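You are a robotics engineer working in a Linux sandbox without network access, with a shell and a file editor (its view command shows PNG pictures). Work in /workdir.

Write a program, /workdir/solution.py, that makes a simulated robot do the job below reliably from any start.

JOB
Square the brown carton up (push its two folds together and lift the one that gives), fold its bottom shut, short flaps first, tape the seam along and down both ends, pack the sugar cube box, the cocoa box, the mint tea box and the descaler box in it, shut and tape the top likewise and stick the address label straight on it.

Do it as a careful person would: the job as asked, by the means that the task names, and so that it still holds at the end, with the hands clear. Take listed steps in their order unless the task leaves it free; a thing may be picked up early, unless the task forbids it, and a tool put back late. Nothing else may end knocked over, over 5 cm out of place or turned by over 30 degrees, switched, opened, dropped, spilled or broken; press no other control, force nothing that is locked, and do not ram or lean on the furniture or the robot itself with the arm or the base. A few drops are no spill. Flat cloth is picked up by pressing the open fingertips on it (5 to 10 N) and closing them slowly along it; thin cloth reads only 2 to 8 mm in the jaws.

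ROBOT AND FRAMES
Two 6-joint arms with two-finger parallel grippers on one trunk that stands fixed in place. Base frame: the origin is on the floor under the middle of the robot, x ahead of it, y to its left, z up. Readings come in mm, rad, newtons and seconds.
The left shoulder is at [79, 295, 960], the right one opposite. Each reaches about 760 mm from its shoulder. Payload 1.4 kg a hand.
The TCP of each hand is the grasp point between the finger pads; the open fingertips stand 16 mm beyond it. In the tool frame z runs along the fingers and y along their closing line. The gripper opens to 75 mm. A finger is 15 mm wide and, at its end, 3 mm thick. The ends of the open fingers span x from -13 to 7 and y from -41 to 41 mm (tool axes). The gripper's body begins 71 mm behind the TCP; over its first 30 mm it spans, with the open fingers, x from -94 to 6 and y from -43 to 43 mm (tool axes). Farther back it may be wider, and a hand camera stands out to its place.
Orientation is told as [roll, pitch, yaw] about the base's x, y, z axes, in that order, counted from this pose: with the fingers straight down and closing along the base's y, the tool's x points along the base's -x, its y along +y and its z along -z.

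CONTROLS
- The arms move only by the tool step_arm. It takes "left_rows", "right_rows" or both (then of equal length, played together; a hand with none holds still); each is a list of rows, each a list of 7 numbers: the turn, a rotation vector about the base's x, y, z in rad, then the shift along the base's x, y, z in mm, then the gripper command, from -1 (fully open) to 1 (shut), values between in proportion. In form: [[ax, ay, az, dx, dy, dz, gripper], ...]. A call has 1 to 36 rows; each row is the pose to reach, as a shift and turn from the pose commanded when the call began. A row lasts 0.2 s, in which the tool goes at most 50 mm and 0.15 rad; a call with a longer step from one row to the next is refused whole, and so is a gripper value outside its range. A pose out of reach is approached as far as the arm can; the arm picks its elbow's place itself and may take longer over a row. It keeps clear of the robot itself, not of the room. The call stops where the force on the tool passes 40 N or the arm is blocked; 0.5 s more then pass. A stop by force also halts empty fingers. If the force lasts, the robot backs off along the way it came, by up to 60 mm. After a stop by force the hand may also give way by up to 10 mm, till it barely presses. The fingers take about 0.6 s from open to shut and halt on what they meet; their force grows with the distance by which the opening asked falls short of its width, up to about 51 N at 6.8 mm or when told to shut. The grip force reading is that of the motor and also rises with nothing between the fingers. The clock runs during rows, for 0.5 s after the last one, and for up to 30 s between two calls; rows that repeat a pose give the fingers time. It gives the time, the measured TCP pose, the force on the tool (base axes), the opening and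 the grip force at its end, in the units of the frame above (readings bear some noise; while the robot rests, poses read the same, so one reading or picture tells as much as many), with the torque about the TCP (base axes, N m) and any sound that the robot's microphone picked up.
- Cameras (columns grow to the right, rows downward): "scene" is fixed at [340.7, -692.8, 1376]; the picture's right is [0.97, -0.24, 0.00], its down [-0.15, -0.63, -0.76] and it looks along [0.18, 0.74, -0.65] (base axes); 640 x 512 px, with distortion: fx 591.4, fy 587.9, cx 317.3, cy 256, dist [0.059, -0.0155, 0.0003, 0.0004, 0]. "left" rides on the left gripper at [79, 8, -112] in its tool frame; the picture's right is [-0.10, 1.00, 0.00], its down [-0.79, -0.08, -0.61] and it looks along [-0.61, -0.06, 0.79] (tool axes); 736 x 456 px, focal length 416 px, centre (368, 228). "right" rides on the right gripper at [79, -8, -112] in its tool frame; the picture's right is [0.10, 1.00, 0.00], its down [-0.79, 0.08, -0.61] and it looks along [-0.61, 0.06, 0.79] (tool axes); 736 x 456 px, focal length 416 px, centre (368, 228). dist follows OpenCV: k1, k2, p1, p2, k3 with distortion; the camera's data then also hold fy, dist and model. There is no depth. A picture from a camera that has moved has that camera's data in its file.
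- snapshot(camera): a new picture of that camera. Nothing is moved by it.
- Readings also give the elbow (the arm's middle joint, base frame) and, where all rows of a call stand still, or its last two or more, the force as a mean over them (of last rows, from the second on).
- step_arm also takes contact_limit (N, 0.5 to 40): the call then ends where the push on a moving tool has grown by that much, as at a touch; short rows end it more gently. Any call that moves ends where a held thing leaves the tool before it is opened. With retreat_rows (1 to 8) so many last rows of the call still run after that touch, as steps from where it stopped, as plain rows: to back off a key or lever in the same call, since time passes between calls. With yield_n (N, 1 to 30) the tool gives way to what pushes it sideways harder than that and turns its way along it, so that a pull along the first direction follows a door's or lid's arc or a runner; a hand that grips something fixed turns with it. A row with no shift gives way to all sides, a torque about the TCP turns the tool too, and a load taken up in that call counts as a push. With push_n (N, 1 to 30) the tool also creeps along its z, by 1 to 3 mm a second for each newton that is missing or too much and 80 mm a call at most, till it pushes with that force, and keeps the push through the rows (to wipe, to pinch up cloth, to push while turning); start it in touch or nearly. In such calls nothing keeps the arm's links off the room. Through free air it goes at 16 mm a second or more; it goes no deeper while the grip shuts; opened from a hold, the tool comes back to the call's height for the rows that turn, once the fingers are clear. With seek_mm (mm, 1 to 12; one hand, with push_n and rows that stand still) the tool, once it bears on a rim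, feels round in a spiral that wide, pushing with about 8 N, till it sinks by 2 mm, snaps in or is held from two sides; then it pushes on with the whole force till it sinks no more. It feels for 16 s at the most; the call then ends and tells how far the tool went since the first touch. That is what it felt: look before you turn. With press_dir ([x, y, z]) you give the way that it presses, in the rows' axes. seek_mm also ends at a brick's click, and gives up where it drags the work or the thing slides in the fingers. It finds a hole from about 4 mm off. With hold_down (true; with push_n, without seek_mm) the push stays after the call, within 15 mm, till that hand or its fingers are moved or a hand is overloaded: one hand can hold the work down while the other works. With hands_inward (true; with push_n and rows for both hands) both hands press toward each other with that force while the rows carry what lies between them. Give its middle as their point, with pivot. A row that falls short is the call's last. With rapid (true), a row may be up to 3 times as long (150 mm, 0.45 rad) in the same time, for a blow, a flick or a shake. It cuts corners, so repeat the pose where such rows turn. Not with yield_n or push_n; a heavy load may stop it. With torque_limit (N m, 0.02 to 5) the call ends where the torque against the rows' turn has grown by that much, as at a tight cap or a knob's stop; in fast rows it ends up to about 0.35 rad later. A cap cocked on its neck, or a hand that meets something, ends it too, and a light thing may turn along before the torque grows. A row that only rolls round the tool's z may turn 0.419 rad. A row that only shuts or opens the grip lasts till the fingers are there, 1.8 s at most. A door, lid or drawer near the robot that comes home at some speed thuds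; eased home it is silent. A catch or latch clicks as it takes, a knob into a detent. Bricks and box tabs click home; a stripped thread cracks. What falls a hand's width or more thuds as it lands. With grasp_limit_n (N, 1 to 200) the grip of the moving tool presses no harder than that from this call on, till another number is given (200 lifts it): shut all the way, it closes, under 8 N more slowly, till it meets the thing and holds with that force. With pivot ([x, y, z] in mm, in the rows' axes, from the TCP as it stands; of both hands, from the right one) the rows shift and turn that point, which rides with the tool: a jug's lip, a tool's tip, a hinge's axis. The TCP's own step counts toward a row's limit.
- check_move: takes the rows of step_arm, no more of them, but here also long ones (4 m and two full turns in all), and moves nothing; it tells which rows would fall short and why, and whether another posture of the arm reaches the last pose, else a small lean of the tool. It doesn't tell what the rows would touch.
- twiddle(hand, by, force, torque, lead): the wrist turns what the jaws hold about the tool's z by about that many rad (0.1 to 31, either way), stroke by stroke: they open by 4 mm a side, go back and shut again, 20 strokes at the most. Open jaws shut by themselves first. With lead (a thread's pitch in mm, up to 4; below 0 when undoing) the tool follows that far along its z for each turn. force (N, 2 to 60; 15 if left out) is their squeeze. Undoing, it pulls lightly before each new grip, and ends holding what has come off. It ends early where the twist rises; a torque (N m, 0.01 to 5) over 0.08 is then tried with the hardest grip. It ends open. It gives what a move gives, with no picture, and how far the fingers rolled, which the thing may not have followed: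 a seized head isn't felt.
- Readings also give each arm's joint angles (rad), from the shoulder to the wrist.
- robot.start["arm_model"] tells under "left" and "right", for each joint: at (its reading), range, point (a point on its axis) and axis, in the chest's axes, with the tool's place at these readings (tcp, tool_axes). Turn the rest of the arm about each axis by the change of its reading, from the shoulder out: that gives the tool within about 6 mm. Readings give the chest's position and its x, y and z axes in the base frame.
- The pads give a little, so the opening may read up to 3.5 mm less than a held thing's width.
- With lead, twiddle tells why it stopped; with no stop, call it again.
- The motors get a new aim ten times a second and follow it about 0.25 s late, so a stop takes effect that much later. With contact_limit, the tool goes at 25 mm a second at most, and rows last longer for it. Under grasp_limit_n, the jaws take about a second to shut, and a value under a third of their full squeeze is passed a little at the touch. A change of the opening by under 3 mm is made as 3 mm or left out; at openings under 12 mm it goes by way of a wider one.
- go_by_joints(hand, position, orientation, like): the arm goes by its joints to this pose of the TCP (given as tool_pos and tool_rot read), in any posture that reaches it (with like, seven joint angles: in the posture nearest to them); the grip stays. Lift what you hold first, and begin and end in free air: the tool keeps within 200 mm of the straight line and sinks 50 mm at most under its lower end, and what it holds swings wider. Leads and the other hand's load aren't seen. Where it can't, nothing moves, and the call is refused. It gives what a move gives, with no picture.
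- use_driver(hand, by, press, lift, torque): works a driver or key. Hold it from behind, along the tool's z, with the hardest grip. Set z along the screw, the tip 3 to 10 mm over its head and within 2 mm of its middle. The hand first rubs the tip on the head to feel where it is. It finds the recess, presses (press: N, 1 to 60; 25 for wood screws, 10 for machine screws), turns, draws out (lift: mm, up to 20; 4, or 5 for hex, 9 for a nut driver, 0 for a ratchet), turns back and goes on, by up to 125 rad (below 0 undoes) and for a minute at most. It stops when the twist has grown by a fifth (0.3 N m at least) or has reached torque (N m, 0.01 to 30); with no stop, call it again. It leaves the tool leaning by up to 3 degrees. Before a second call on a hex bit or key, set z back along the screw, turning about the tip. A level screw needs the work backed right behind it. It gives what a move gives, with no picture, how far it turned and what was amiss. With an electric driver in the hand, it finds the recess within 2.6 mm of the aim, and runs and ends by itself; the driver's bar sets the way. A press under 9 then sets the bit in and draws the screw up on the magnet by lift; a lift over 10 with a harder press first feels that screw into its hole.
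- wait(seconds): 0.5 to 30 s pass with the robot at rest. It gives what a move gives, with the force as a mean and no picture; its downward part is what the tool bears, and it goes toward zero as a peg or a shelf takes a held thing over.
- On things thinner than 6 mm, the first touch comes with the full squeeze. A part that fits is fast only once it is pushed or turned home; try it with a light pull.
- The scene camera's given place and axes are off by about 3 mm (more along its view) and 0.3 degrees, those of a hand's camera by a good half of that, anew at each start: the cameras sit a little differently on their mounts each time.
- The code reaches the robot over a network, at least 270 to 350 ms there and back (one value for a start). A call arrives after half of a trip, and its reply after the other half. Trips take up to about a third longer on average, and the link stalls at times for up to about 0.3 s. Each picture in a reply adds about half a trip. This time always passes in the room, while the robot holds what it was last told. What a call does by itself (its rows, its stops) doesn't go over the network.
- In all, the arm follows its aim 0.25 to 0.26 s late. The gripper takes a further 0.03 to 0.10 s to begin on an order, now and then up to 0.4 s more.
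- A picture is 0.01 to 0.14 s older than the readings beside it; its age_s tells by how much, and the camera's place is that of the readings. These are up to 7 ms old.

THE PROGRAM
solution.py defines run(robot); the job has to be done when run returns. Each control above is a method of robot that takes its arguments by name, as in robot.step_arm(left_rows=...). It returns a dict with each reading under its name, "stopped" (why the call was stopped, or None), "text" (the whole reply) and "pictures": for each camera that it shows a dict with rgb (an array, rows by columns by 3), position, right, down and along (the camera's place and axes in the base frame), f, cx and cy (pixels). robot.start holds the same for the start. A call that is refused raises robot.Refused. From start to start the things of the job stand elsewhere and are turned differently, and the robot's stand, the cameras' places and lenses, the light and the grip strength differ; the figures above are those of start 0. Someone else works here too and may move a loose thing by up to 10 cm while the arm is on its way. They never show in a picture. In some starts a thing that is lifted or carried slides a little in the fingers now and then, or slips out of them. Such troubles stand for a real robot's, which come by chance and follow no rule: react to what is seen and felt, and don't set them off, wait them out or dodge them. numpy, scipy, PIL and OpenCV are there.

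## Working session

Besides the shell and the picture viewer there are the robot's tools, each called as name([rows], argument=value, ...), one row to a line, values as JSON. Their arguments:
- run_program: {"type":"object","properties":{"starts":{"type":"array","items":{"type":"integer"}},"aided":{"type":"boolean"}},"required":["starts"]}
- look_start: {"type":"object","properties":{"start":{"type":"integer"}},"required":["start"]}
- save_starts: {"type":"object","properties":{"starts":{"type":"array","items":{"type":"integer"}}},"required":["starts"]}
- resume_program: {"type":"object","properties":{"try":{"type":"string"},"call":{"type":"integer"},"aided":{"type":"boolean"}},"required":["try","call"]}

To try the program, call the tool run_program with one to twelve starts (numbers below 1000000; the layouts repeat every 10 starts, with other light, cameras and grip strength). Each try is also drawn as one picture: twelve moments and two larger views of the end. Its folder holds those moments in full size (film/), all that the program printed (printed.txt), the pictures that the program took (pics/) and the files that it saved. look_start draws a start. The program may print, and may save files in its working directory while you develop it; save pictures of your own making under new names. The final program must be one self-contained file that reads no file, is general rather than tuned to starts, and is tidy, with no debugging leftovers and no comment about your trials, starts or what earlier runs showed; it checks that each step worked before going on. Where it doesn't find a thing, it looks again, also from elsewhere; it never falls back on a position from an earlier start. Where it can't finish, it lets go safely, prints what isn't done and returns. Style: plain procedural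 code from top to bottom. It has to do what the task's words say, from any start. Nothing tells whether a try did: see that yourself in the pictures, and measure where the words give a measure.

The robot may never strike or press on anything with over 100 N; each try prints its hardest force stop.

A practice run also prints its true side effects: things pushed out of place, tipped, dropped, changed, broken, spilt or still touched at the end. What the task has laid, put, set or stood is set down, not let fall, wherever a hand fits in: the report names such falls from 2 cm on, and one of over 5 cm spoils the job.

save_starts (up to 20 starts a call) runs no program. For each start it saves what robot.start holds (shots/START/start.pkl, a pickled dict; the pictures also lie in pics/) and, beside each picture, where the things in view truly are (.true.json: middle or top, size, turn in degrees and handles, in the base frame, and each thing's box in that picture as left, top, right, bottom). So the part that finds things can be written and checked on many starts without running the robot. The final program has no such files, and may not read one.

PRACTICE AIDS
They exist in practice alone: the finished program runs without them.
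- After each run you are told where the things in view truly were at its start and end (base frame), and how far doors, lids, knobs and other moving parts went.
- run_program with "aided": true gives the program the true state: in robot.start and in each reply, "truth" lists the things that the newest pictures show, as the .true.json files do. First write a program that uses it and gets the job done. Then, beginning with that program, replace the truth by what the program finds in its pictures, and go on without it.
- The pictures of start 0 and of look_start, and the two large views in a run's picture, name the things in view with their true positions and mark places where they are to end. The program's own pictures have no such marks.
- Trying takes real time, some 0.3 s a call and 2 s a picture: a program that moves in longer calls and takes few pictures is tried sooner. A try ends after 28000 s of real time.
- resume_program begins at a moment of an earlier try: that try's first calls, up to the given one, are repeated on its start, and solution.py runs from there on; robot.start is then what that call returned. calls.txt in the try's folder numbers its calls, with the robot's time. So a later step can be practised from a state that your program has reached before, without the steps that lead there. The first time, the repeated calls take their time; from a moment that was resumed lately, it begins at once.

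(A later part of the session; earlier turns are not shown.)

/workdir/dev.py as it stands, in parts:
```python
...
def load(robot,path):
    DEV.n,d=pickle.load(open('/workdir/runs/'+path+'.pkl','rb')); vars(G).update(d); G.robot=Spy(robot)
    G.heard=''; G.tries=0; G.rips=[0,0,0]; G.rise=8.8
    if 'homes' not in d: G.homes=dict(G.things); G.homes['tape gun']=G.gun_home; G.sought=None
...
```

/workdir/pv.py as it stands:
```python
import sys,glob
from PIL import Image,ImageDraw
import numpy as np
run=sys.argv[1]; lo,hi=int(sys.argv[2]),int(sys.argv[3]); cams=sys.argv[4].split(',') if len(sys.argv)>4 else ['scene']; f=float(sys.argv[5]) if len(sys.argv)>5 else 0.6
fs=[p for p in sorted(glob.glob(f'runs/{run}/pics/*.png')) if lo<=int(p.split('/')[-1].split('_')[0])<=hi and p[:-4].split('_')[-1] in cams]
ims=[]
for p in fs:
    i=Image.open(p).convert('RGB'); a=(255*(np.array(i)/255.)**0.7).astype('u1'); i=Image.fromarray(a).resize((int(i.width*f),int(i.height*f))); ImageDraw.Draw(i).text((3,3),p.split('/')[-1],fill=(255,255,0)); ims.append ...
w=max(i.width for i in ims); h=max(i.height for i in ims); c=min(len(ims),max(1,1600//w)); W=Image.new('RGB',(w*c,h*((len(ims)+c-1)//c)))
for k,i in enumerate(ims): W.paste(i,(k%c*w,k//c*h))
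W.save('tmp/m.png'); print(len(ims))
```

```bash
cd /workdir; cp final_v3.py solution.py; grep -v "fold_lean\|best of" runs/199_start145/dbg.txt | cut -c1-230 | head -42; grep -n "def calibrate" -A26 sight.py steps.py | cut -c1-220; sed -n 262,310p core.py; grep -n "def give_way" -A12 main.py
```

```text
== 0 calibrate 0s 21:44:22
#2 t=3 L [174.9 534.8 990.2] e=[ 68.1 -49.3 -18.6] F=[-0.1 -0.7 -0.5] w=75.1; ['the left forearm leant on something, up to 32 N', 'stops so far: 1', 'stopped in row 10 (left hand): the arm was blocked; the commanded pose is now th
TROUBLE a move was cut short (stopped in row 10 (left hand): the arm was blocked; the commanded pose is now the measured one) [('calibrate', 692), ('park', 306), ('travel', 305)]
#3 t=4 L [175.6 535.  990.2] e=[ 0.7  0.2 -0. ] F=[-0.1  0.1  0.8] w=75.1; ['stops so far: 1']
#4 t=5 R [322.9 -94.  967.6] e=[0. 0. 0.] F=[ 0.9 -0.7  0.3] w=75.1; ['stops so far: 1']
#5 t=6 L [176.2 534.8 989.7] e=[ 0.6 -0.3 -0.5] F=[-1.4 -3.9 -1.2] w=75.1; R [322.9 -94.  967.6] e=[0. 0. 0.] F=[ 1.1  0.8 -0.1] w=75.1; ['stops so far: 1']
#6 t=8 L [ 173.5  528.8 1034. ] e=[ 0.2 -2.  -0.9] F=[-2.6 -4.6 -4.9] w=75.1; ['stops so far: 1']
#7 t=10 R [ 321.1  -94.5 1007.8] e=[-1.1 -0.6 -0.2] F=[-3.9 -4.  -2.7] w=75.1; ['stops so far: 1']
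#8 t=11 L [ 163.3  534.9 1032. ] e=[ 56.2 -48.7  23.2] F=[ 0.8 -0.3 -0.1] w=75.1; ['the left forearm leant on something, up to 19 N', 'stops so far: 2', 'stopped in row 3 (left hand): the arm was blocked; the commanded pose is now
TROUBLE a move was cut short (stopped in row 3 (left hand): the arm was blocked; the commanded pose is now the measured one) [('recover', 1407), ('free_hands', 1404), ('park', 306), ('travel', 305)]
#9 t=12 L [ 163.9  534.6 1032. ] e=[ 0.6 -0.3 -0. ] F=[0.4 0.3 0.3] w=75.1; ['stops so far: 2']
#10 t=13 R [ 321.9  -94.8 1008.1] e=[-0.4 -0.3  0.1] F=[ 0.3  0.2 -1.5] w=75.1; ['stops so far: 2']
#11 t=14 L [ 164.4  534.4 1032. ] e=[ 0.5 -0.2  0. ] F=[0.7 0.4 0.5] w=75.1; R [ 321.   -96.1 1005.9] e=[-0.9 -1.4 -2.2] F=[6.8 4.6 3.1] w=75.1; ['stops so far: 2']
#12 t=16 L [ 163.9  531.4 1053. ] e=[ 1.1 -0.6 -1.3] F=[-1.3 -1.7 -2.8] w=75.1; ['stops so far: 2']
#13 t=17 R [ 320.1  -95.6 1009.8] e=[-1.8 -0.9 -2.8] F=[-4.4 -2.2 -3.7] w=75.1; ['stops so far: 2']
#14 t=21 R [ 237.8 -523.7 1008.5] e=[ 0.3 -0.   0.4] F=[ 2.2 -2.2  1.9] w=75.1; ['stops so far: 2']
#15 t=22 L [ 161.2  535.2 1051.9] e=[ 54.  -48.2  43.2] F=[ 0.   0.2 -0.1] w=75.1; ['the left forearm leant on something, up to 14 N', 'stops so far: 3', 'stopped in row 2 (left hand): the arm was blocked; the commanded pose is no
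TROUBLE a move was cut short (stopped in row 2 (left hand): the arm was blocked; the commanded pose is now the measured one) [('recover', 1407), ('free_hands', 1404), ('park', 306), ('travel', 305)]
#16 t=23 L [ 161.5  535.1 1051.9] e=[ 0.3 -0.2 -0. ] F=[0.7 0.5 0.3] w=75.1; ['stops so far: 3']
#17 t=24 R [ 237.6 -523.9 1008.5] e=[-0.1 -0.1  0. ] F=[ 1.8  0.1 -0.3] w=75.1; ['stops so far: 3']
#18 t=25 L [ 162.   534.8 1051.9] e=[ 0.5 -0.3 -0. ] F=[-0.1  1.2  0.4] w=75.1; ['stops so far: 3']
#19 t=26 L [ 161.6  533.6 1054.2] e=[ 0.2 -1.  -2.2] F=[-0.6 -3.3 -3.5] w=75.1; ['stops so far: 3']
#20 t=28 L [ 159.3  534.9 1052.3] e=[ 52.1 -48.4  43.6] F=[ 0.5 -0.3  0. ] w=75.1; ['the left forearm leant on something, up to 19 N', 'stops so far: 4', 'stopped in row 3 (left hand): the arm was blocked (forearm on something out
TROUBLE a move was cut short (stopped in row 3 (left hand): the arm was blocked (forearm on something outside); the commanded pose is now the measured one) [('recover', 1407), ('free_hands', 1404), ('park', 306), ('travel', 305)]
#21 t=28 L [ 159.4  535.1 1051.8] e=[ 0.1  0.1 -0.5] F=[-0.4  0.6 -0.4] w=75.1; ['stops so far: 4']
#22 t=30 R [ 237.6 -523.9 1008.5] e=[0. 0. 0.] F=[ 0.  -0.5  0. ] w=75.1; ['stops so far: 4']
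#23 t=31 L [ 159.4  535.2 1051.3] e=[ 0.1  0.1 -0.5] F=[1.7 1.3 3.5] w=75.1; ['stops so far: 4']
#24 t=32 L [ 159.7  533.2 1054.8] e=[ 0.6 -1.3 -1.5] F=[-0.9 -2.6 -2.3] w=75.1; ['stops so far: 4']
#25 t=33 L [ 151.6  537.  1045.9] e=[ 44.3 -45.8  37.4] F=[0.5 0.1 0.9] w=75.1; ['the left forearm leant on something, up to 14 N', 'stops so far: 5', 'stopped in row 4 (left hand): the arm was blocked; the commanded pose is now t
TROUBLE a move was cut short (stopped in row 4 (left hand): the arm was blocked; the commanded pose is now the measured one) [('recover', 1407), ('free_hands', 1404), ('park', 306), ('travel', 305)]
#26 t=34 L [ 152.   536.6 1045.7] e=[ 0.4 -0.4 -0.2] F=[0.7 0.5 0.3] w=75.1; ['stops so far: 5']
#27 t=35 R [ 238.1 -523.5 1008.5] e=[0.5 0.4 0. ] F=[-0.8 -0.5  0.9] w=75.1; ['stops so far: 5']
#28 t=36 L [ 152.4  536.4 1045.9] e=[ 0.5 -0.3  0.2] F=[0.2 1.7 2.6] w=75.1; ['stops so far: 5']
#29 t=38 L [ 152.   533.4 1062.4] e=[ 1.1 -0.3 -1. ] F=[-1.6 -4.8 -5.4] w=75.1; ['stops so far: 5']
#30 t=39 L [ 141.7  547.4 1047.6] e=[ 34.2 -34.1  39.5] F=[ 0.5 -1.4  0.4] w=75.1; ['the left forearm leant on something, up to 30 N', 'stops so far: 6', 'stopped in row 4 (left hand): the arm was blocked (forearm on something out
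TROUBLE a move was cut short (stopped in row 4 (left hand): the arm was blocked (forearm on something outside); the commanded pose is now the measured one) [('free_hands', 1404), ('park', 306), ('travel', 305)]
#31 t=40 L [ 142.3  547.2 1047.6] e=[ 0.6 -0.2 -0. ] F=[0.5 0.5 0.3] w=75.1; ['stops so far: 6']
#32 t=41 R [ 238.1 -523.5 1008.5] e=[0. 0. 0.] F=[ 0.1 -0.5  0. ] w=75.1; ['stops so far: 6']
#33 t=42 L [ 143.   547.  1047.6] e=[ 0.6 -0.2  0. ] F=[-0.8  0.1  0.8] w=75.1; ['stops so far: 6']
#34 t=44 L [ 141.2  539.2 1076.8] e=[ 0.9 -0.7 -1.4] F=[-1.4 -2.6 -3.2] w=75.1; ['stops so far: 6']
#35 t=45 L [ 138.3  548.6 1068.7] e=[ 30.7 -32.7  60.7] F=[-0.1  0.2 -0.4] w=75.1; ['the left forearm leant on something, up to 28 N', 'stops so far: 7', 'stopped in row 3 (left hand): the arm was blocked; the commanded pose is no
TROUBLE a move was cut short (stopped in row 3 (left hand): the arm was blocked; the commanded pose is now the measured one) [('recover', 1407), ('free_hands', 1404), ('park', 306), ('travel', 305)]
sight.py:384:def calibrate():
sight.py-385-    """Learn where the arms and cameras truly are by looking at the flat carton from many postures."""
sight.py-386-    G.errors={'left':np.zeros(18),'right':np.zeros(18),'scene':np.zeros(6)}; park(); first=snap('scene')
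sight.py-387-    darkest=first['rgb'].min(2); G.gains['scene']=2.25/np.median(first['rgb'][darkest>np.percentile(darkest,93)],0)
sight.py-388-    G.carton=flat(pose([470,-30,TABLE],Rz(-PI/2))); G.carton=flat(fit_carton([first],G.carton,200).carton.frame)
sight.py-389-    sightings=[s for s in[resect(first,(6,4,2.5))] if s]
sight.py-390-    if not sightings: see_carton(G.carton,span=200); G.carton=flat(G.carton.frame)
sight.py-391-    balance(first,G.carton)
sight.py-392-    for h in('right','left'):
sight.py-393-        views=calibration_views(h,snap(h),12); before=len(sightings); log('  views',len(views))
sight.py-394-        while views:
sight.py-395-            q=views.pop(np.argmin([abs(q-G.q[h]).max() for q in views]))
sight.py-396-            if not all(aloft(h,between) for between in np.linspace(G.q[h],q,10)): travel(**{h:posed(h,np.array([0.3,0.2,1.5,1.2,PI/2,0]))})
sight.py-397-            travel(**{h:posed(h,q)}); p=snap(h)
sight.py-398-            if len(sightings)==before: balance(p,G.carton)
sight.py-399-            sighting=resect(p,(40,24,12,6,3,2))
sight.py-400-            if sighting:
sight.py-401-                sightings.append(sighting); balance(p,G.carton)
sight.py-402-                if len(sightings)-before<4: adjust(sightings)
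sight.py-403-        park(h); require(len(sightings)-before>=6,f'the {h} camera did not find the carton often enough'); adjust(sightings)
sight.py-404-    fit=fit_carton([snap('scene')],G.carton,130); log('  errors',G.errors)
sight.py-405-    require(not fit.good or alike(fit.carton.frame,G.carton.frame,8,0.04),'the carton has been moved')
    things=obstacles(); ends=[G.q[h],angles(h,goal)]; given=[clearances(h,q,w,things) for q in ends]
    def lack(q):
        """By how much a posture comes too near to something; near the ends of the way, their own gaps must do."""
        need=np.minimum(28,np.min([gaps+50*abs(q-end).max() for gaps,end in zip(given,ends)],0))-3
        return (need-clearances(h,q,w,things)).max()
    def toll(a,b):
        worst=0.
        for q in np.linspace(a,b,int(abs(a-b).max()/0.04)+2)[1:]:
            worst=max(worst,lack(q))
            if worst>25: return 100.
        return (worst/7)**2
    if toll(*ends)<0.05: return np.array(ends)
    random=np.random.default_rng(G.tries); stops=[]
    for t,up in product((0.25,0.5,0.75),(60,120,190)): stops+=[shift(M,EZ*up) for M in(blend(G.aim[h],goal,t),posed(h,ends[0]*(1-t)+ends[1]*t))]
    for M in(G.aim[h],goal):
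        inward=unit((shoulder(h)-M[:3,3])*[1,1,0])
        for back,up,near in((40,0,0),(90,0,0),(0,50,0),(0,110,0),(0,180,0),(50,60,0),(80,130,0),(0,80,60),(0,160,80)):
            stops.append(shift(M,-M[:3,2]*back+EZ*up+inward*near))
    for _ in range(70):
        place=random.uniform([250,-80,930],[520,420,1130])*[1,SIDE[h],1]
        stops.append(pose(place,facing(*random.uniform([-1.2,0,-1.2],[0.4,1.2,1.2])*[SIDE[h],1,1])))
    nodes=np.array(ends+[q for q in(angles(h,M) for M in stops if room(h,M)>0.06) if lack(q)<3])
    cost=cdist(nodes,nodes,'chebyshev')+0.05; known=np.zeros(cost.shape,bool)
    while True:
        onward=dijkstra(cost+1e3*~known*(known.sum()>700),indices=1,return_predecessors=True)[1]; way=[0]
        while way[-1]!=1: way.append(onward[way[-1]])
        new=[edge for edge in zip(way,way[1:]) if not known[edge]]
        if not new: break
        i,j=new[-1 if 1 in new[-1] else 0]; known[i,j]=known[j,i]=True; cost[i,j]=cost[j,i]=cost[i,j]+toll(nodes[i],nodes[j])
    log('  route',h,len(way)-2,known.sum()//2,'lack %.0f'%(7*max(toll(nodes[i],nodes[j]) for i,j in zip(way,way[1:]))**.5),worst_lack(h,nodes[way],w,things,given,ends))
    require(max(toll(nodes[i],nodes[j]) for i,j in zip(way,way[1:]))<13,f'the {h} arm has no free way'); return nodes[way]
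def travel(openings={},**goals):
    """Take each hand in turn to its pose, round all that is in the way."""
    for h,M in goals.items():
        require(room(h,M)>0,f'a pose is out of reach of the {h} arm')
        if h in G.adrift: anchor(h)
        opening=openings.get(h,G.opening[h]); way=route(h,M,max(width(h),opening)); path=[]
        for a,b in zip(way,way[1:]):
            leg=[posed(h,a),posed(h,b)]
            while max(steps(A,B,42,0.13) for A,B in zip(leg,leg[1:]))>1:
                leg=[posed(h,q) for q in np.linspace(a,b,len(leg)+1+len(leg)//6)]
            path+=leg[1:]+leg[-1:]
        half=len(path)//2; path+=path[-1:]*max(0,4-half)
        play({h:path},{h:[G.opening[h]]*half+[opening]*(len(path)-half)})
def park(*hands): travel(**{h:posed(h,G.park[h]) for h in hands or SIDE if abs(G.q[h]-G.park[h]).max()>0.01})
15:def give_way(*ways):
16-    """Shift the hands by the first of these ways that the arms can go."""
17-    for way in ways:
18-        try: move(10,**{h:toward(h,G.aim[h],d) for h,d in way.items()}); return
19-        except Trouble:
20-            for h in way: anchor(h)
21-def at_carton(h):
22-    """Whether a hand's fingertips are in the carton or among its upper flaps."""
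23-    return G.carton and G.carton.skew>OPENED and not lying(G.carton) and all(abs(ap(inv(middle())@here(h),TIP))<[85,115,135])
24-def free_hands():
25-    """Stop pressing, let go of a flap, back off, and put back what the hands still hold."""
26-    for h in SIDE:
27-        if h in G.adrift: anchor(h)
```

View /workdir/runs/199_start145/film.png

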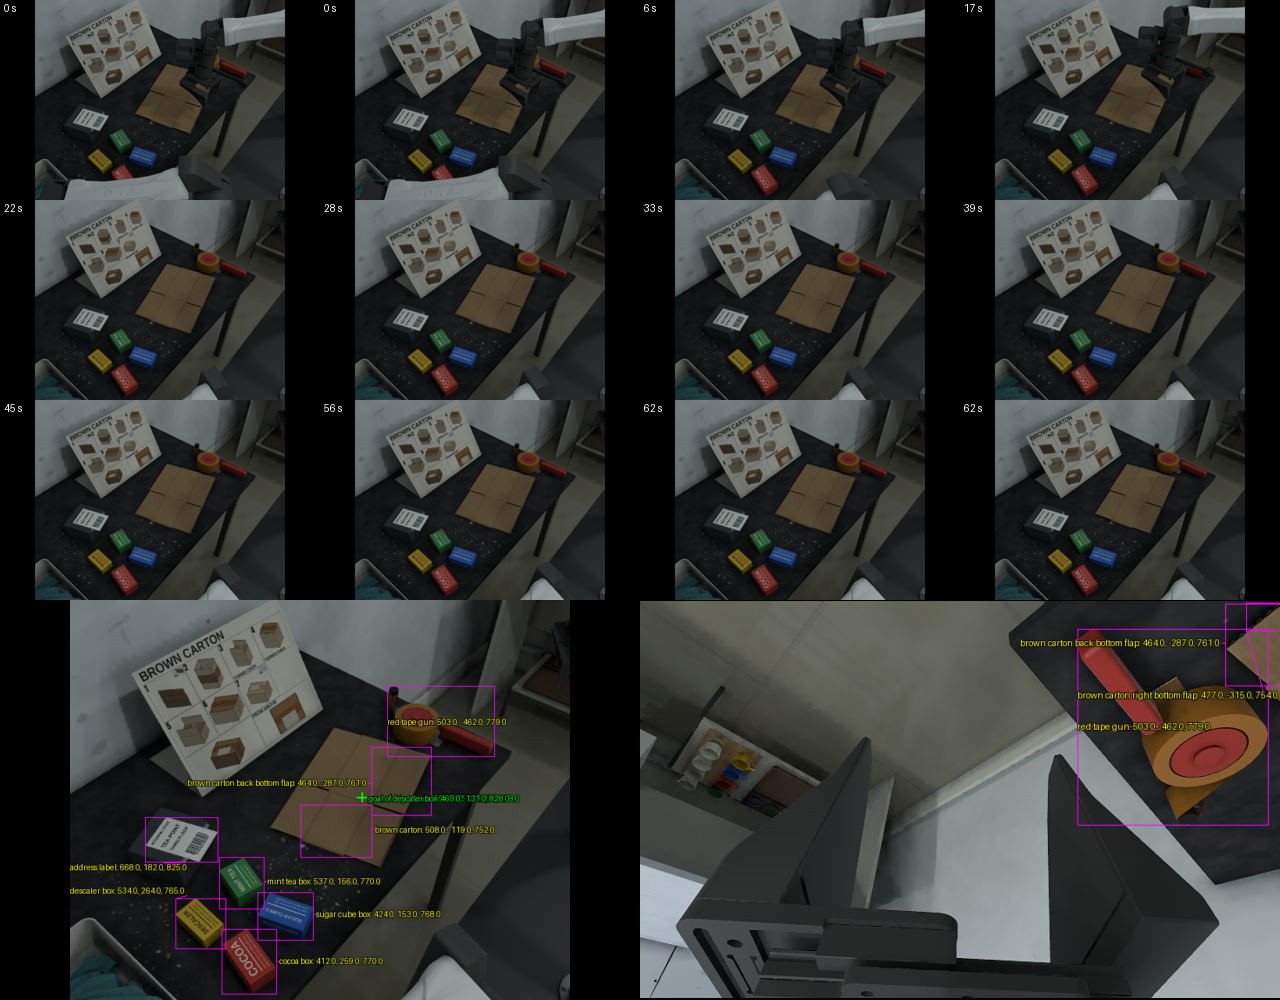

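```bash
cd /workdir; cat runs/199_start145/pics/000_scene.json 2>/dev/null | head -c 500 || ls runs/199_start145/pics; ls runs/199_start145/pics; sed -n 1,14p main.py; grep -n "def obstacles" -A22 core.py; grep -n "def aloft" -A8 *.py | grep -v "_v\|final\|solution\|exp" | cut -c1-220; python3 - <<'E'
import glob,json,numpy as np
P={}
for f in glob.glob('runs/*/pics/*_scene.json')+glob.glob('shots/*/pics/*scene.json'):
    d=f.split('/')[1]; s=int(d.split('start')[-1]) if 'start' in d else int(d)
    if s in P: continue
    try: j=json.load(open(f))
    except: continue
    if 'position' in j: P[s]=j['position']
A=np.array(list(P.values())); print(len(A),A.min(0),A.max(0))
for s,p in sorted(P.items(),key=lambda x:-x[1][1])[:14]: print(s,p)
E
```

```text
{"position": [58.4, 494.2, 1642.9], "right": [-0.7644, -0.6448, 0.0], "down": [-0.4796, 0.5686, -0.6684], "along": [0.431, -0.5109, -0.7438], "f": 677.4, "cx": 317.3, "cy": 256.0, "fy": 673.4, "dist": [0.059, -0.0155, 0.0003, 0.0004, 0], "model": "radial", "age_s": 0.031}000_left.json
000_left.png
000_right.json
000_right.png
000_scene.json
000_scene.png
001_scene.json
001_scene.png

#### The job
def begin(robot):
    G.robot=robot; G.last=robot.start; G.errors={'left':np.zeros(18),'right':np.zeros(18),'scene':np.zeros(6)}
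    G.sent,G.q,G.aim,G.lag,G.trim,G.park,G.things,G.held,G.load,G.weight=({} for _ in range(10))
    G.opening={h:75. for h in SIDE}; G.adrift=set(); G.heard=''
    G.gains={name:np.full(3,1/80) for name in('scene',*SIDE)}; G.carton=G.sought=None; G.outcomes=[]; G.rips=[0,0,0]; G.rise=8.8
    G.sizes={name:np.array(size,float) for name,(_,size) in BOXES.items()}
    for h in SIDE: forget_aim(h); release(h)
    p=snap('scene'); G.drawings=np.zeros_like(p['open']); choose_parking(p)
CLOSING=[('fold the far long flap',fold_long,1),('fold the near long flap',fold_long,-1),('turn the tape gun',turn_gun),('tape the seam',tape)]
JOB=[('calibrate',calibrate),('find the things',survey),('open the carton',open_folds),('square the carton',overbend),('turn the bottom up',tumble,False),('fold the short bottom flaps',fold_short,rad(152)),*CLOSING,
    ('lay the carton down',tumble,True),('stand the carton up',stand_up),('splay the short top flaps',splay),
    *[(f'pack the {name}',pack,name) for name in BOXES],('fold the short top flaps',fold_short,rad(132)),*CLOSING,('put the tape gun back',return_gun),('peel the label off',peel_label),('stick the label on',stick_label)]
248:def obstacles():
249-    """Points of all that the arms must keep clear of, and where each thing's points begin."""
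250-    groups=[cloud(solids(name),15) for name in G.things]+[cloud([block((x-29,-y,z-100),(x-25,y,z-25)) for x,y,z in TRUNK],25)]
251-    if G.carton: groups.append(cloud(panels(G.carton)))
252-    return np.concatenate(groups),np.cumsum([0]+[len(g) for g in groups[:-1]])
253-def clearances(h,q,w,things):
254-    """Distances of an arm and its load from each thing, from the table and from the other arm."""
255-    points,first=things; M=posed(h,q); load=carried(h,M); balls=np.r_[links(h,q),load]
256-    gaps=np.minimum((cdist(points,balls[:,:3])-balls[:,3]).min(1),hand_gaps(M,w,points))
257-    height=(load[:,2]-load[:,3]-TABLE+5).min(initial=hand_height(M,w))
258-    own=arm_balls(h,q,w); other=arm_balls(OTHER[h],G.q[OTHER[h]],width(OTHER[h]))
259-    return np.r_[np.minimum.reduceat(gaps,first),height,balls_gap(own,other)]
260-def route(h,goal,w):
261-    """Joint angles to pass through on the way to a pose, by a lazy search over lifted and backed-off postures."""
262-    things=obstacles(); ends=[G.q[h],angles(h,goal)]; given=[clearances(h,q,w,things) for q in ends]
263-    def lack(q):
264-        """By how much a posture comes too near to something; near the ends of the way, their own gaps must do."""
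265-        need=np.minimum(28,np.min([gaps+50*abs(q-end).max() for gaps,end in zip(given,ends)],0))-3
266-        return (need-clearances(h,q,w,things)).max()
267-    def toll(a,b):
268-        worst=0.
269-        for q in np.linspace(a,b,int(abs(a-b).max()/0.04)+2)[1:]:
270-            worst=max(worst,lack(q))
--
--
--
--
sight.py:342:def aloft(h,q):
sight.py-343-    """Whether a hand is well above all that stands on the table, and over the middle of it."""
sight.py-344-    points=ap(forward(h,q),np.concatenate(hand_parts(75)))
sight.py-345-    return points[:,2].min()>TABLE+100 and 170<points[:,0].min() and points[:,0].max()<630 and (points[:,1]*SIDE[h]).min()>-280
sight.py-347-    """Postures from which a hand's camera sees the flat carton, chosen to tell most about the arm's errors."""
sight.py-348-    random=np.random.default_rng(1); parts=panels(G.carton); options=[]
sight.py-349-    for _ in range(4000):
sight.py-350-        target=ap(G.carton.frame,[*random.uniform([0,-70],[150,70]),0])
--
--
241 [ -239.3 -1230.5  1334.7] [ 492.7  538.3 2282.7]
50 [167.3, 538.3, 1693.3]
1001 [114.3, 521.6, 1682.4]
115 [149.5, 503.7, 1689.0]
45 [155.0, 498.3, 1696.7]
145 [58.4, 494.2, 1642.9]
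49 [-239.3, 406.8, 1347.0]
1014 [-19.2, 9.1, 2075.0]
10 [195.3, -405.9, 1602.4]
101 [345.8, -418.9, 1613.9]
1020 [219.4, -421.8, 1602.3]
217 [203.2, -426.8, 1608.2]
127 [322.7, -427.8, 1687.2]
201 [380.5, -444.4, 1603.6]
32 [290.4, -447.0, 1599.2]
```

```bash
cd /workdir; grep -v "fold_lean\|best of" runs/199_start143/dbg.txt | sed -n '/== 2/,$p' | cut -c1-200 | tail -75 | grep -v "^#[0-9]* t=[0-9]* [LR] [^;]*; *$" | head -60; grep -n "def overbend" -B42 -A14 steps.py | cut -c1-240
```

```text
#123 t=284 L [ 232.6  529.6 1009.1] e=[-0.2 -0.1 -0.5] F=[ 1.9  0.4 -1.3] w=0.0; ['stops so far: 1, the hardest at 40 N']
  carton ['scene'] [-24.8  31.2] [-3.4 21.7] seen 1.00 agree 0.95 doubt 0.3 cover 70125
  carton ['scene'] [-45.4  53.1] [ 1.5 -7. ] seen 1.00 agree 0.95 doubt 0.3 cover 70121
  carton ['scene'] [-24.2  31.3] [-3.4 -7.1] seen 1.00 agree 0.96 doubt 0.3 cover 70125
  SEE carton [ 435. -110.  784.] 92 sk 24 [0 0 0 0 0 0 0 0]
  locate label ['scene'] [-0. -0.  0.] seen 1.00 agree 1.00 fill 0.93 doubt 0.6
  SEE label [595. 168. 825.] -4
  locate descaler box ['scene'] [-0.  0.  0.] seen 0.61 agree 1.00 fill 0.98 doubt 1.2
  SEE descaler box [476. 215. 765.] 6
  locate mint tea box ['scene'] [0.2 0.1 0. ] seen 1.00 agree 1.00 fill 0.95 doubt 0.7
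  SEE mint tea box [466. 138. 770.] -2
  locate sugar cube box ['scene'] [-0.  -0.1  0. ] seen 1.00 agree 0.84 fill 0.99 doubt 0.8
  SEE sugar cube box [352. 156. 768.] -14
  locate cocoa box ['scene'] [0.1 0.  0. ] seen 0.98 agree 0.97 fill 0.81 doubt 0.9
  SEE cocoa box [362. 265. 770.] -19
SAVED 2 call 125
== 3 square the carton 38s 21:47:42
TROUBLE a pose is out of reach of the left arm [('overbend', 886), ('travel', 296)]
  carton ['scene'] [-0.  0.] [-0.  0.] seen 1.00 agree 0.97 doubt 0.3 cover 69717
  carton ['scene'] [   7.7 -108.7] [-1.7 -7.5] seen 1.00 agree 0.51 doubt 0.4 cover 62180
  SEE carton [ 435. -110.  784.] 92 sk 24 [0 0 0 0 0 0 0 0]
  locate label ['scene'] [-0.  0. -0.] seen 1.00 agree 1.00 fill 0.94 doubt 0.6
  SEE label [595. 168. 825.] -4
  locate descaler box ['scene'] [-0. -0.  0.] seen 0.61 agree 1.00 fill 0.98 doubt 1.2
  SEE descaler box [476. 215. 765.] 6
  locate mint tea box ['scene'] [-0.1  0.1 -0. ] seen 1.00 agree 1.00 fill 0.95 doubt 0.7
  SEE mint tea box [466. 138. 770.] -2
  locate sugar cube box ['scene'] [ 0.1  0.2 -0. ] seen 1.00 agree 0.85 fill 0.99 doubt 0.8
  SEE sugar cube box [352. 157. 768.] -14
  locate cocoa box ['scene'] [-0.1  0.1  0. ] seen 0.99 agree 0.97 fill 0.81 doubt 0.9
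  SEE cocoa box [362. 265. 770.] -18
TROUBLE a pose is out of reach of the left arm [('overbend', 886), ('travel', 296)]
  carton ['scene'] [0. 0.] [ 0. -0.] seen 1.00 agree 0.97 doubt 0.3 cover 69703
  carton ['scene'] [   7.3 -126.1] [-2.  -1.3] seen 1.00 agree 0.36 doubt 1.8 cover 58138
  SEE carton [ 435. -110.  784.] 92 sk 24 [0 0 0 0 0 0 0 0]
  locate label ['scene'] [ 0.  0. -0.] seen 1.00 agree 1.00 fill 0.94 doubt 0.6
  SEE label [595. 168. 825.] -4
  locate descaler box ['scene'] [ 0.  0. -0.] seen 0.61 agree 1.00 fill 0.98 doubt 1.2
  SEE descaler box [476. 215. 765.] 6
  locate mint tea box ['scene'] [-0.1 -0.1 -0. ] seen 1.00 agree 1.00 fill 0.95 doubt 0.7
  SEE mint tea box [466. 138. 770.] -2
  locate sugar cube box ['scene'] [-0.  -0.1  0. ] seen 1.00 agree 0.84 fill 0.99 doubt 0.8
  SEE sugar cube box [352. 156. 768.] -14
  locate cocoa box ['scene'] [ 0.1 -0.1  0. ] seen 0.99 agree 0.95 fill 0.81 doubt 0.9
  SEE cocoa box [362. 265. 770.] -18
TROUBLE a pose is out of reach of the left arm [('overbend', 886), ('travel', 296)]
  carton ['scene'] [0. 0.] [ 0. -0.] seen 1.00 agree 0.97 doubt 0.3 cover 69721
  carton ['scene'] [   7.5 -124.4] [-2.  -1.9] seen 1.00 agree 0.36 doubt 1.7 cover 58559
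  SEE carton [ 435. -110.  784.] 92 sk 24 [0 0 0 0 0 0 0 0]
  locate label ['scene'] [-0. -0.  0.] seen 1.00 agree 1.00 fill 0.93 doubt 0.6
  SEE label [595. 168. 825.] -4
  locate descaler box ['scene'] [0. 0. 0.] seen 0.61 agree 1.00 fill 0.98 doubt 1.2
  SEE descaler box [476. 215. 765.] 6
  locate mint tea box ['scene'] [-0. -0.  0.] seen 1.00 agree 1.00 fill 0.95 doubt 0.7
  SEE mint tea box [466. 138. 770.] -2
  locate sugar cube box ['scene'] [ 0.   0.1 -0. ] seen 1.00 agree 0.84 fill 0.99 doubt 0.8
  SEE sugar cube box [352. 157. 768.] -14
  locate cocoa box ['scene'] [-0.  -0.1  0. ] seen 0.99 agree 0.94 fill 0.81 doubt 0.9
  SEE cocoa box [362. 265. 770.] -18
TROUBLE a pose is out of reach of the left arm [('overbend', 886), ('travel', 296)]
123-    """The distance between the fingertips, which tells whether they still have the folds between them."""
124-    span=norm(ap(here('left'),TIP)-ap(here('right'),TIP)); log('  folds',span); G.rise-=span<least
125-    require(span>least,'the fingers slipped over the folds'); return span
126-def leave_folds(goal):
127-    out=goal[:3,0]*15
128-    move(15,left=[toward('left',G.aim['left'],d) for d in(EZ*3-out,EZ*100-out*1.6)],right=[toward('right',G.aim['right'],out+EZ*z) for z in(5,90)])
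129-def skid_spot(h,M): return ap(M,[0,SIDE[h]*95,0])*[1,1,0]+EZ*(TABLE+3*CARD)
130-def skid_pose(h,M,z=0.,force=(0,0,0)): return press(h,tip(skid_spot(h,M)+EZ*z,facing(-0.6*SIDE[h],0.5),NAIL),force,NAIL)
131-def skid(M,N):
132-    """Press the fingertips on the flat carton and slide it."""
133-    down=-EZ*6; pull={h:unit(skid_spot(h,N)-skid_spot(h,M))*3.3 for h in SIDE}
134-    travel({'left':30,'right':30},**{h:toward(h,skid_pose(h,M),EZ*50) for h in SIDE}); confirm_carton()
135-    move(12,**{h:skid_pose(h,M,10) for h in SIDE}); settle('left','right'); move(6,hold=1,**{h:[skid_pose(h,M),skid_pose(h,M,0,down)] for h in SIDE})
136-    move(8,hold=1,**{h:[skid_pose(h,blend(M,N,t),0,down+pull[h]) for t in np.linspace(0,1,6)] for h in SIDE})
137-    move(8,**{h:[skid_pose(h,N,0,down),skid_pose(h,N),toward(h,skid_pose(h,N),EZ*50)] for h in SIDE})
138-def lift_fold(goal,force):
139-    """Push the two folds together, lift the one that gives, and take the opening carton to the goal."""
140-    expect(*[carton(frame,rad(31),np.zeros(8)) for frame in(goal,G.carton.frame)]); both,high=take_folds(goal)
141-    def lifted(lift,force): return both(0,255-lift**2/500,high+lift,force,force*lift/360)
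142-    def opened(skew,force,gone,under):
143-        at=np.array([107+150*np.cos(rad(skew)),1+150*np.sin(rad(skew))-under]); return both(gone,*at,*force*unit(at+[105,0]))
144-    move(12,hold=1,**lifted(0,force)); span=check_folds(328); move(5,hold=1,**lifted(42,force)); check_folds(322)
145-    move(10,**ways([opened(25,10,0,4),opened(35,7,0,5)]))
146-    if check_folds(315)>span+4:
147-        move(8,**ways(lifted(*at) for at in((42,6),(0,5),(0,0)))); leave_folds(G.carton.frame); G.rise+=1; log('  FLAT')
148-    else:
149-        for stage in((45,6,.3,6),(55,6,1,7),(70,5,1,10),(84,5,1,14)): move(10,**opened(*stage))
150-        move(12,**ways(opened(skew,force,1,under) for skew,force,under in((65,2,10),(50,1,8),(38,0,6),(32,0,3)))); leave_folds(goal)
151-    review(*G.outcomes,G.carton,flat(goal))
152-def open_folds():
153-    """Slide the flat carton to where both hands can get at its folds, and open it."""
154-    goal=square_place(); points=surroundings(); force=19
155-    def pushable(M):
156-        C=placed(M).frame; yield from spaced(panels(placed(M)),points,8)
157-        for h,(lean,rating) in zip(SIDE,fold_leans(C,goal,points)):
158-            yield rating
159-            # The arms push hardest across their own length.
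160-            if rating>0: yield 7-6*flex(h,fold_pose(h,C,*FOLD_WAY[h][-1][:2],lean),C[:3,0]*force,LEADING[h])[1]
161-    for _ in range(3):
162-        if G.carton.skew>OPENED: return
163-        G.carton=flat(G.carton.frame); station(places(*ap(goal,[90,0,0])[:2],middle()[2,3],[90,82,98,74]),pushable); lift_fold(goal,force)
164-    require(G.carton.skew>OPENED,'the carton stays flat')
165:def overbend():
166-    """Pin the carton by a flap and hold it bent well past square, so that it springs back to square."""
167-    if G.carton.skew<OPENED: open_folds()
168-    C,skew=G.carton.frame,G.carton.skew
169-    if skew>rad(83): return
170-    expect(carton(C,PI/2,np.zeros(8))); skews=np.linspace(skew,rad(142 if skew<rad(60) else 148),10)
171-    def clear(skew,lean,up): return shift(bend_pose(C,skew,lean),C[:3,0]*15+EZ*up)
172-    def ratings(lean):
173-        for P in[clear(skew,lean,0),clear(skew,lean,60),clear(rad(70),lean,60)]+[bend_pose(C,a,lean) for a in skews]: yield reachable('right',P)
174-    lean=best(np.arange(0.1,0.9,0.05),ratings); pins=[pin_pose(C,*at) for at in((-165,55),(-135,14),(-112,8),(-112,3))]
175-    travel({'left':0,'right':0},left=pins[0],right=clear(skew,lean,60)); confirm_carton()
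176-    move(12,left=pins[1],right=clear(skew,lean,0)); settle('left'); move(6,left=pins[2:]); move(12,hold=2,left=press('left',pins[3],-EZ*9))
177-    way=[bend_pose(C,a,lean,min(4,(a-skew)*5)) for a in skews]
178-    move(10,hold=1,right=way[:5]); move(10,hold=2,right=way[5:]); wait(20)
179-    back=[bend_pose(C,a,lean) for a in np.linspace(skews[-1],rad(70),7)]
```

```bash
cd /workdir; grep -n "def choose_parking" -A16 sight.py core.py steps.py | cut -c1-240; grep -n "^def links" -A8 core.py; grep -n "^def arm_balls" -A4 core.py; grep -n "^def pin_pose" -A1 steps.py; grep -n "^def square_place" -A12 steps.py| cut -c1-240; sed -n 179,184p steps.py; grep -n "^def station" -A22 steps.py | cut -c1-240; for s in 50 1001 115 45; do f=$(ls -d runs/*_start$s | tail -1); echo $f; grep -m3 "^#" $f/dbg.txt 2>/dev/null| cut -c1-160; done;  grep -v "fold_lean\|best of" runs/199_start143/dbg.txt | sed -n '/== 2/,/== 3/p' | grep "SEE carton\|TROUBLE\|folds\|station" | cut -c1-120; grep -n "^OPENED\|OPENED=" *.py | head -3
```

```text
sight.py:320:def choose_parking(p):
sight.py-321-    """For each arm, the posture out of the way that hides least of the table from the scene camera."""
sight.py-322-    table=paint(p,[block((280,-430,TABLE),(660,330,TABLE+150))])
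sight.py-323-    postures=[np.r_[swing,bends,PI/2,0] for swing in(-0.9,-1.4,-0.4) for bends in((0,1.7,1.2),(-0.5,2.1,1.2))]
sight.py-324-    for h in SIDE: G.park[h]=min(postures,key=lambda q: (arm_shadow(p,h,q)&table).sum()+400*abs(q[0]+0.9))
sight.py-325-def survey():
sight.py-326-    """Find the flat carton and all the other things."""
sight.py-327-    park(); p=snap('scene'); G.drawings=np.zeros_like(p['open']); G.things.clear()
sight.py-328-    see_carton(G.carton,span=200); G.carton=flat(G.carton.frame); balance(p,G.carton)
sight.py-329-    for name in USUAL: find(name,p)
sight.py-330-    G.homes=dict(G.things); G.table_front=np.concatenate([panels(G.carton),*map(solids,BOXES)])[...,0].min()
sight.py-331-    G.things['beyond the boxes']=pose([0,max(G.things[name][1,3] for name in BOXES)+95,TABLE])
sight.py-332-    drawn=coloured(p,'card')&(paint(p,solids('leaflet'))>0)
sight.py-333-    G.drawings=cv2.dilate(drawn.astype('u1'),np.ones((5,5),'u1'))>0
sight.py-334-def balance(p,c):
sight.py-335-    """Set a camera's colours by the card."""
sight.py-336-    G.gains[p['name']]=CARD_COLOUR/np.median(p['rgb'][(paint(p,panels(c))>0)&p['open']],0)
240:def links(h,q):
241-    """Balls (centre, radius) round the links of an arm."""
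242-    at=chain(h,q)[1]; centres=[a+(b-a)*t for a,b,n in zip(at,at[1:],(5,5,1,1)) for t in np.arange(1,n+1)/n]
243-    return np.c_[centres,(40,40,40,40,56,40,40,40,40,40,42,36)]
244-def balls_gap(a,b): return (cdist(a[:,:3],b[:,:3])-a[:,3:]-b[:,3]).min()
245-def arm_balls(h,q,w):
246-    M=posed(h,q); hand=np.c_[ap(M,HAND_BALLS[:,:3]),HAND_BALLS[:,3]]; hand[:2,3]+=w/2
247-    return np.r_[hand,links(h,q),carried(h,M)]
248-def obstacles():
245:def arm_balls(h,q,w):
246-    M=posed(h,q); hand=np.c_[ap(M,HAND_BALLS[:,:3]),HAND_BALLS[:,3]]; hand[:2,3]+=w/2
247-    return np.r_[hand,links(h,q),carried(h,M)]
248-def obstacles():
249-    """Points of all that the arms must keep clear of, and where each thing's points begin."""
59:def pin_pose(C,y,z): return tip(ap(C,[30,y,z]),facing(azimuth(C[:3,1])-0.3,0.85,-PI/2))
60-def bend_pose(C,skew,lean,force=0.):
65:def square_place():
66-    """Where the carton can be opened, bent over and picked up, as a frame of its front wall."""
67-    points=surroundings()
68-    def ratings(M):
69-        C=M@pose([0,0,0],Rz(-PI/2))
70-        yield from fitness('left',0,[pin_pose(C,*at) for at in((-165,55),(-135,14),(-112,3))],points); yield reachable('left',press('left',pin_pose(C,-112,3),-EZ*9))
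71-        yield from fitness('right',0,[shift(bend_pose(C,rad(31),0.4),C[:3,0]*15)],points)
72-        for skew in(31,90,138): yield from spaced(panels(carton(C,rad(skew),np.zeros(8))),points)
73-        for h in SIDE: yield from fitness(h,36,[clamp_pose(h,shift(M,EZ*78),0,GRAB[False],20)],points)
74-        yield fold_lean('left',points,(C,FOLD_EXIT['left']))[1]
75-    return best(places(495,-35,TABLE,[90,82,98]),ratings)@pose([0,0,0],Rz(-PI/2))
76-# The edge of the shut fingertips that meets a fold of the flat carton.
77-LEADING={h:np.array([-3,-3.3*SIDE[h],16]) for h in SIDE}
    back=[bend_pose(C,a,lean) for a in np.linspace(skews[-1],rad(70),7)]
    move(12,right=back+[clear(rad(70),lean,60)]); move(12,left=pins[2::-1])
    review(*G.outcomes,G.carton); require(abs(G.carton.skew-PI/2)<rad(8) or G.carton.skew>PI/2,'the carton is not square')

#### Moving the carton
SHOVE_POSTURES=np.array(list(product(np.outer([1,-1],np.arange(0.6,1.3,0.1)).ravel(),np.arange(0.45,1.2,0.12))))
241:def station(options,ratings):
242-    """Slide the carton to the best of these places, unless it will do where it is."""
243-    present=min(ratings(middle()))
244-    if present>0.7: return
245-    place=best(options,ratings)
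246-    if min(ratings(place))>present+0.15: slide(place)
247-    if min(ratings(middle()))<min(0,min(ratings(place))-0.3): slide(place,0.4)
248-# Where the hands clamp the end walls: to turn the carton on to its flaps, and to lay it down again.
249-GRAB={False:(-22,46),True:(-62,15)}
250-def clamp_pose(h,M,turned,grab,out=0.,force=0.):
251-    """An open hand flat on an end wall of the carton, which has been turned over by so much."""
252-    s=SIDE[h]; angle=rad(100); lean=np.arcsin(min(np.sin(rad(24)),0.215/-np.cos(angle+turned)))
253-    R=M[:3,:3]@Ry(angle-PI)@Rx(-s*(PI/2-lean))@Rz(s*PI/2)@DOWN
254-    return press(h,tip(ap(M,[grab[0],s*(108+out),grab[1]]),R,NAIL),-M[:3,1]*s*force)
255-def tumble_way(M,N):
256-    """The carton's frames and turns as it is lifted at M, turned a quarter away from the robot, and set down at N.
257-
258-    It goes sideways early, as the arms have least reach in the second half of the turn.
259-    """
260-    way=[]
261-    for t in np.linspace(0,1,21):
262-        A=blend(M,N@pose([0,0,0],Ry(PI/2)),t); A[1,3]=np.interp(t,[0,0.6],[M[1,3],N[1,3]]); A[2,3]=TABLE+24+(M[2,3]-TABLE)*np.cos(t*PI/2)+(N[2,3]-TABLE)*np.sin(t*PI/2); way.append((A,t*PI/2))
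263-    return way+[(shift(way[-1][0],-EZ*26),PI/2)]
runs/126_start50
#2 t=3 L [ 170.9  440.5 1004.9] e=[-0.4  0.3  1.5] F=[ 2.  -0.1  2. ] w=75.0; 
#3 t=7 R [ 237.1 -521.9 1007.6] e=[-0.3  1.7 -0.5] F=[ 2.3 -1.5  0.7] w=75.0; 
#7 t=14 R [ 382.9 -196.  1001.8] e=[ 0.1  4.4 -1. ] F=[-3.3 -0.5 -2. ] w=75.0; 
runs/159_start1001
runs/175_start115
#2 t=3 L [ 238.3  523.7 1008.7] e=[0.9 0.2 0.6] F=[ 0.5  0.3 -1.7] w=75.0; 
#3 t=7 R [ 237.  -525.  1008.4] e=[-0.7 -1.5  0.3] F=[ 2.4 -2.6  2.5] w=75.0; 
#6 t=13 R [ 384.5 -199.4 1001.6] e=[ 1.8  0.9 -1.2] F=[-3.1 -2.2 -3.1] w=75.0; 
runs/117_start45
#63 t=123 L [474.5   1.4 850.1] e=[-2.6 -1.2 -0.9] F=[-2.4  1.2 -0.1] w=0.0; 
#64 t=127 R [ 589.7 -374.8  855.1] e=[5.2 1.  4. ] F=[-7.3  2.3 -1.8] w=0.0; 
#66 t=130 L [475.9   1.2 775.4] e=[-1.2 -1.5 -0.7] F=[-0.7 -0.1  1.9] w=0.0; R [ 588.5 -375.4  781.6] e=[4.1 0.5 6.5] F=[-6.3  2.5  3.6] w=0.0; 
  SEE carton [ 466. -117.  756.] 82 sk 2 [0 0 0 0 0 0 0 0]
  SEE carton [ 451. -152.  756.] 91 sk 2 [0 0 0 0 0 0 0 0]
  SEE carton [ 451. -151.  756.] 91 sk 2 [0 0 0 0 0 0 0 0]
  folds 359.7226180935098
  folds 351.912724992489
  folds 346.9852394754433
  folds 348.58298447583553
TROUBLE a move was cut short (stopped in row 10 (left hand): the force on the tool passed its limit at 40 N (the reading
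  SEE carton [ 460. -146.  769.] 95 sk 12 [0 0 0 0 0 0 0 0]
  SEE carton [ 466. -146.  756.] 96 sk 2 [0 0 0 0 0 0 0 0]
  SEE carton [ 466. -146.  756.] 96 sk 2 [0 0 0 0 0 0 0 0]
  folds 353.24982155538675
  folds 342.95626272142084
  folds 251.27876572959553
TROUBLE the fingers slipped over the folds [('open_folds', 874), ('lift_fold', 855), ('check_folds', 836)]
  SEE carton [ 435. -110.  784.] 92 sk 24 [0 0 0 0 0 0 0 0]
final.py:1511:OPENED = rad(13)
final_v1.py:1502:OPENED = rad(13)
final_v2.py:1511:OPENED = rad(13)
```

```bash
cd /workdir; grep -v "fold_lean\|best of" runs/199_start140/dbg.txt | sed -n '/== 1[89]/,$p' | grep -v "locate\|SEE label\|  carton \[" | cut -c1-150 | sed -n '/fold the near/,$p' | head -48; grep -n "^def roll_pose" -A8 steps.py | cut -c1-240;  grep -n "^def pinch_card" -A4 steps.py | cut -c1-240; python3 pv.py 199_start140 505 570 scene,left,right 0.62
```

```text
== 19 fold the near long flap 81s 21:55:18
  route left 1 5 lack 2 
#475 t=1343 L [350.6 -58.6 921.5] e=[ 0.7 -3.5  0. ] F=[ 2.1 -1.1  0.7] w=39.6; 
  SEE carton [507. -85. 804.] 142 sk 87 [90 90 90 90 60 77  3 78]
#477 t=1345 L [361.2 -65.9 919.6] e=[ 1.1 -2.3  2.5] F=[-4.   3.1  1. ] w=39.6; 
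#478 t=1346 L [361.5 -64.1 917. ] e=[ 1.3 -0.5 -0.3] F=[ 0.5 -1.3 -0.8] w=39.6; 
#479 t=1348 L [387.4 -83.9 906.5] e=[0.6 1.3 0.3] F=[-4.5  4.2  1.5] w=39.6; 
#480 t=1350 L [387.5 -83.7 906.4] e=[0.7 1.5 0.3] F=[-3.4  3.1  0.8] w=2.7; 
#481 t=1357 L [418.7 -43.8 861.9] e=[ 7.2 -1.4 24.2] F=[-3.2  2.7  6.4] w=2.7; 
#482 t=1361 
#483 t=1364 L [411.7 -56.2 889.6] e=[2.4 0.5 0.1] F=[ 1.1  0.3 -0.4] w=2.7; 
#484 t=1367 L [411.6 -56.1 889.2] e=[ 2.2  0.6 -0.4] F=[ 1.2 -0.2 -3.1] w=15.7; 
#485 t=1369 L [373.4 -10.  916.5] e=[ 0.4  0.6 -0.7] F=[ 2.5 -2.6 -3.8] w=15.7; 
#486 t=1374 L [ 239.5  525.9 1005.7] e=[-0.3 -2.4 -0.9] F=[ 0.2  1.2 -1.7] w=15.7; 
  SEE carton [511. -87. 804.] 142 sk 89 [ 90  90  90  90  60  76 -69  79]
TROUBLE a long flap has not stayed down [('fold_long', 1106)]
  SEE carton [511. -87. 804.] 142 sk 89 [ 90  90  90  90  59  76 -69  79]
  route left 1 16 lack 3 
#490 t=1388 L [ 312.2 -111.5  877.3] e=[-1.5 -0.6 -0.6] F=[-0.6  1.3  2.5] w=39.6; 
  SEE carton [511. -87. 804.] 142 sk 89 [ 90  90  90  90  57  76 -69  79]
#492 t=1390 L [ 326.9 -114.9  875.1] e=[ 0.3  1.  -1.1] F=[-0.8  3.8  2.2] w=39.6; 
#493 t=1391 L [ 326.7 -115.9  873.4] e=[ 0.  -0.1 -3.1] F=[-1.5 -0.3 -0.8] w=39.6; 
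#494 t=1393 L [ 326.6 -115.5  873.3] e=[-0.1  0.3 -3.2] F=[ 0.7 -2.4 -1.9] w=39.6; 
#495 t=1394 L [ 326.4 -115.5  876.4] e=[-0.3  0.2  0.1] F=[-0.3 -3.7 -2.4] w=39.6; 
#496 t=1396 L [ 360.6 -129.   879.7] e=[ 0.4 -0.6  7.5] F=[-1.9  4.1  2.2] w=39.6; 
#497 t=1397 L [ 360.9 -128.6  872.3] e=[ 0.7 -0.1 -0.2] F=[-0.8  3.2  2.5] w=39.6; 
#498 t=1399 L [ 361.1 -129.   872.7] e=[ 0.9 -0.6  0.3] F=[-1.3  3.6  1.8] w=0.0; 
TROUBLE the fingers did not get the flap [('fold_long', 1101), ('pinch_card', 1017)]
#499 t=1400 L [ 361.3 -129.9  873.5] e=[ 0.2 -0.9  0.9] F=[-0.7  0.8  0.4] w=0.0; 
#500 t=1402 L [ 317.3 -113.1  871.9] e=[-2.   0.  -5.9] F=[ 1.3 -3.5 -2.5] w=0.0; 
  route left 2 12 lack 0 
#501 t=1411 L [ 239.1  526.  1003.7] e=[-0.9 -2.3 -3. ] F=[-2.1 -1.4 -2.3] w=0.0; 
  SEE carton [511. -87. 804.] 142 sk 89 [ 90  90  90  90  57  76 -69  79]
  route left 1 19 lack 3 
#504 t=1424 L [ 311.5 -114.2  877. ] e=[-2.1 -3.4 -1. ] F=[ 0.4 -1.4  1.6] w=40.0; 
  SEE carton [511. -87. 804.] 142 sk 89 [ 90  90  90  90  56  76 -69  79]
#506 t=1426 L [ 326.  -116.5  875.5] e=[-0.7 -0.7 -0.9] F=[-1.2  1.6  0.5] w=40.0; 
#507 t=1428 L [ 359.4 -128.   874. ] e=[-0.8  0.5  1.6] F=[-1.5  4.1  1.9] w=40.0; 
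#508 t=1429 L [ 360.8 -128.7  871.6] e=[ 0.7 -0.2 -0.9] F=[-2.2  3.2  2.6] w=40.0; 
#509 t=1431 L [ 360.7 -128.5  870.7] e=[ 0.6 -0.  -1.9] F=[-1.7  3.3  2.3] w=0.0; 
TROUBLE the fingers did not get the flap [('fold_long', 1101), ('pinch_card', 1017)]
#510 t=1432 L [ 360.9 -128.9  872. ] e=[ 0.1 -0.4  1.4] F=[-1.3  1.8  1.8] w=0.0; 
#511 t=1434 L [ 318.1 -111.9  870.9] e=[-0.9  0.7 -4.7] F=[ 0.4 -3.1 -1.5] w=0.0; 
  route left 2 12 lack 0 
#512 t=1443 L [ 239.4  526.9 1007.8] e=[-0.5 -1.2  1.3] F=[ 0.2 -2.  -1.9] w=0.0; 
  SEE carton [511. -87. 804.] 142 sk 90 [ 90  90  90  90  56  76 -69  79]
  route left 1 23 lack 3 
#515 t=1456 L [ 313.  -111.8  878. ] e=[-0.7 -0.9  0. ] F=[-0.3  0.7  2.6] w=40.0; 
375:def roll_pose(M,side,angle,back=0.,force=0.):
376-    """The left hand on the end of the far (side 1) or near (-1) long flap."""
377-    P=M@pose([side*(76.6-52*np.sin(angle)),94,50.5+52*np.cos(angle)],Ry(-side*angle)@facing(-PI/2,rad(72)))
378-    return press('left',P@pose([0,0,-back]),-EZ*force)
379-def keep_pose(M,z,force=0.): return press('right',tip(ap(M,[-24,0,z]),M[:3,:3]@facing(0,0.4),NAIL),-EZ*force)
380-def fold_long(side):
381-    """Roll a long flap down over the short ones; it springs back to about halfway."""
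382-    flaps=upper_flaps(G.carton); flap=flaps[(side+1)//2]
383-    if G.carton.flaps[flap]>rad(30): return
305:def pinch_card(h):
306-    grip(h,0); require(1<width(h)<6,'the fingers did not get the flap')
307-
308-#### Folding the flaps
309-def short_flap_pose(h,M,R,angle,force=0.,off=0.,radius=60,face=1):
15
```

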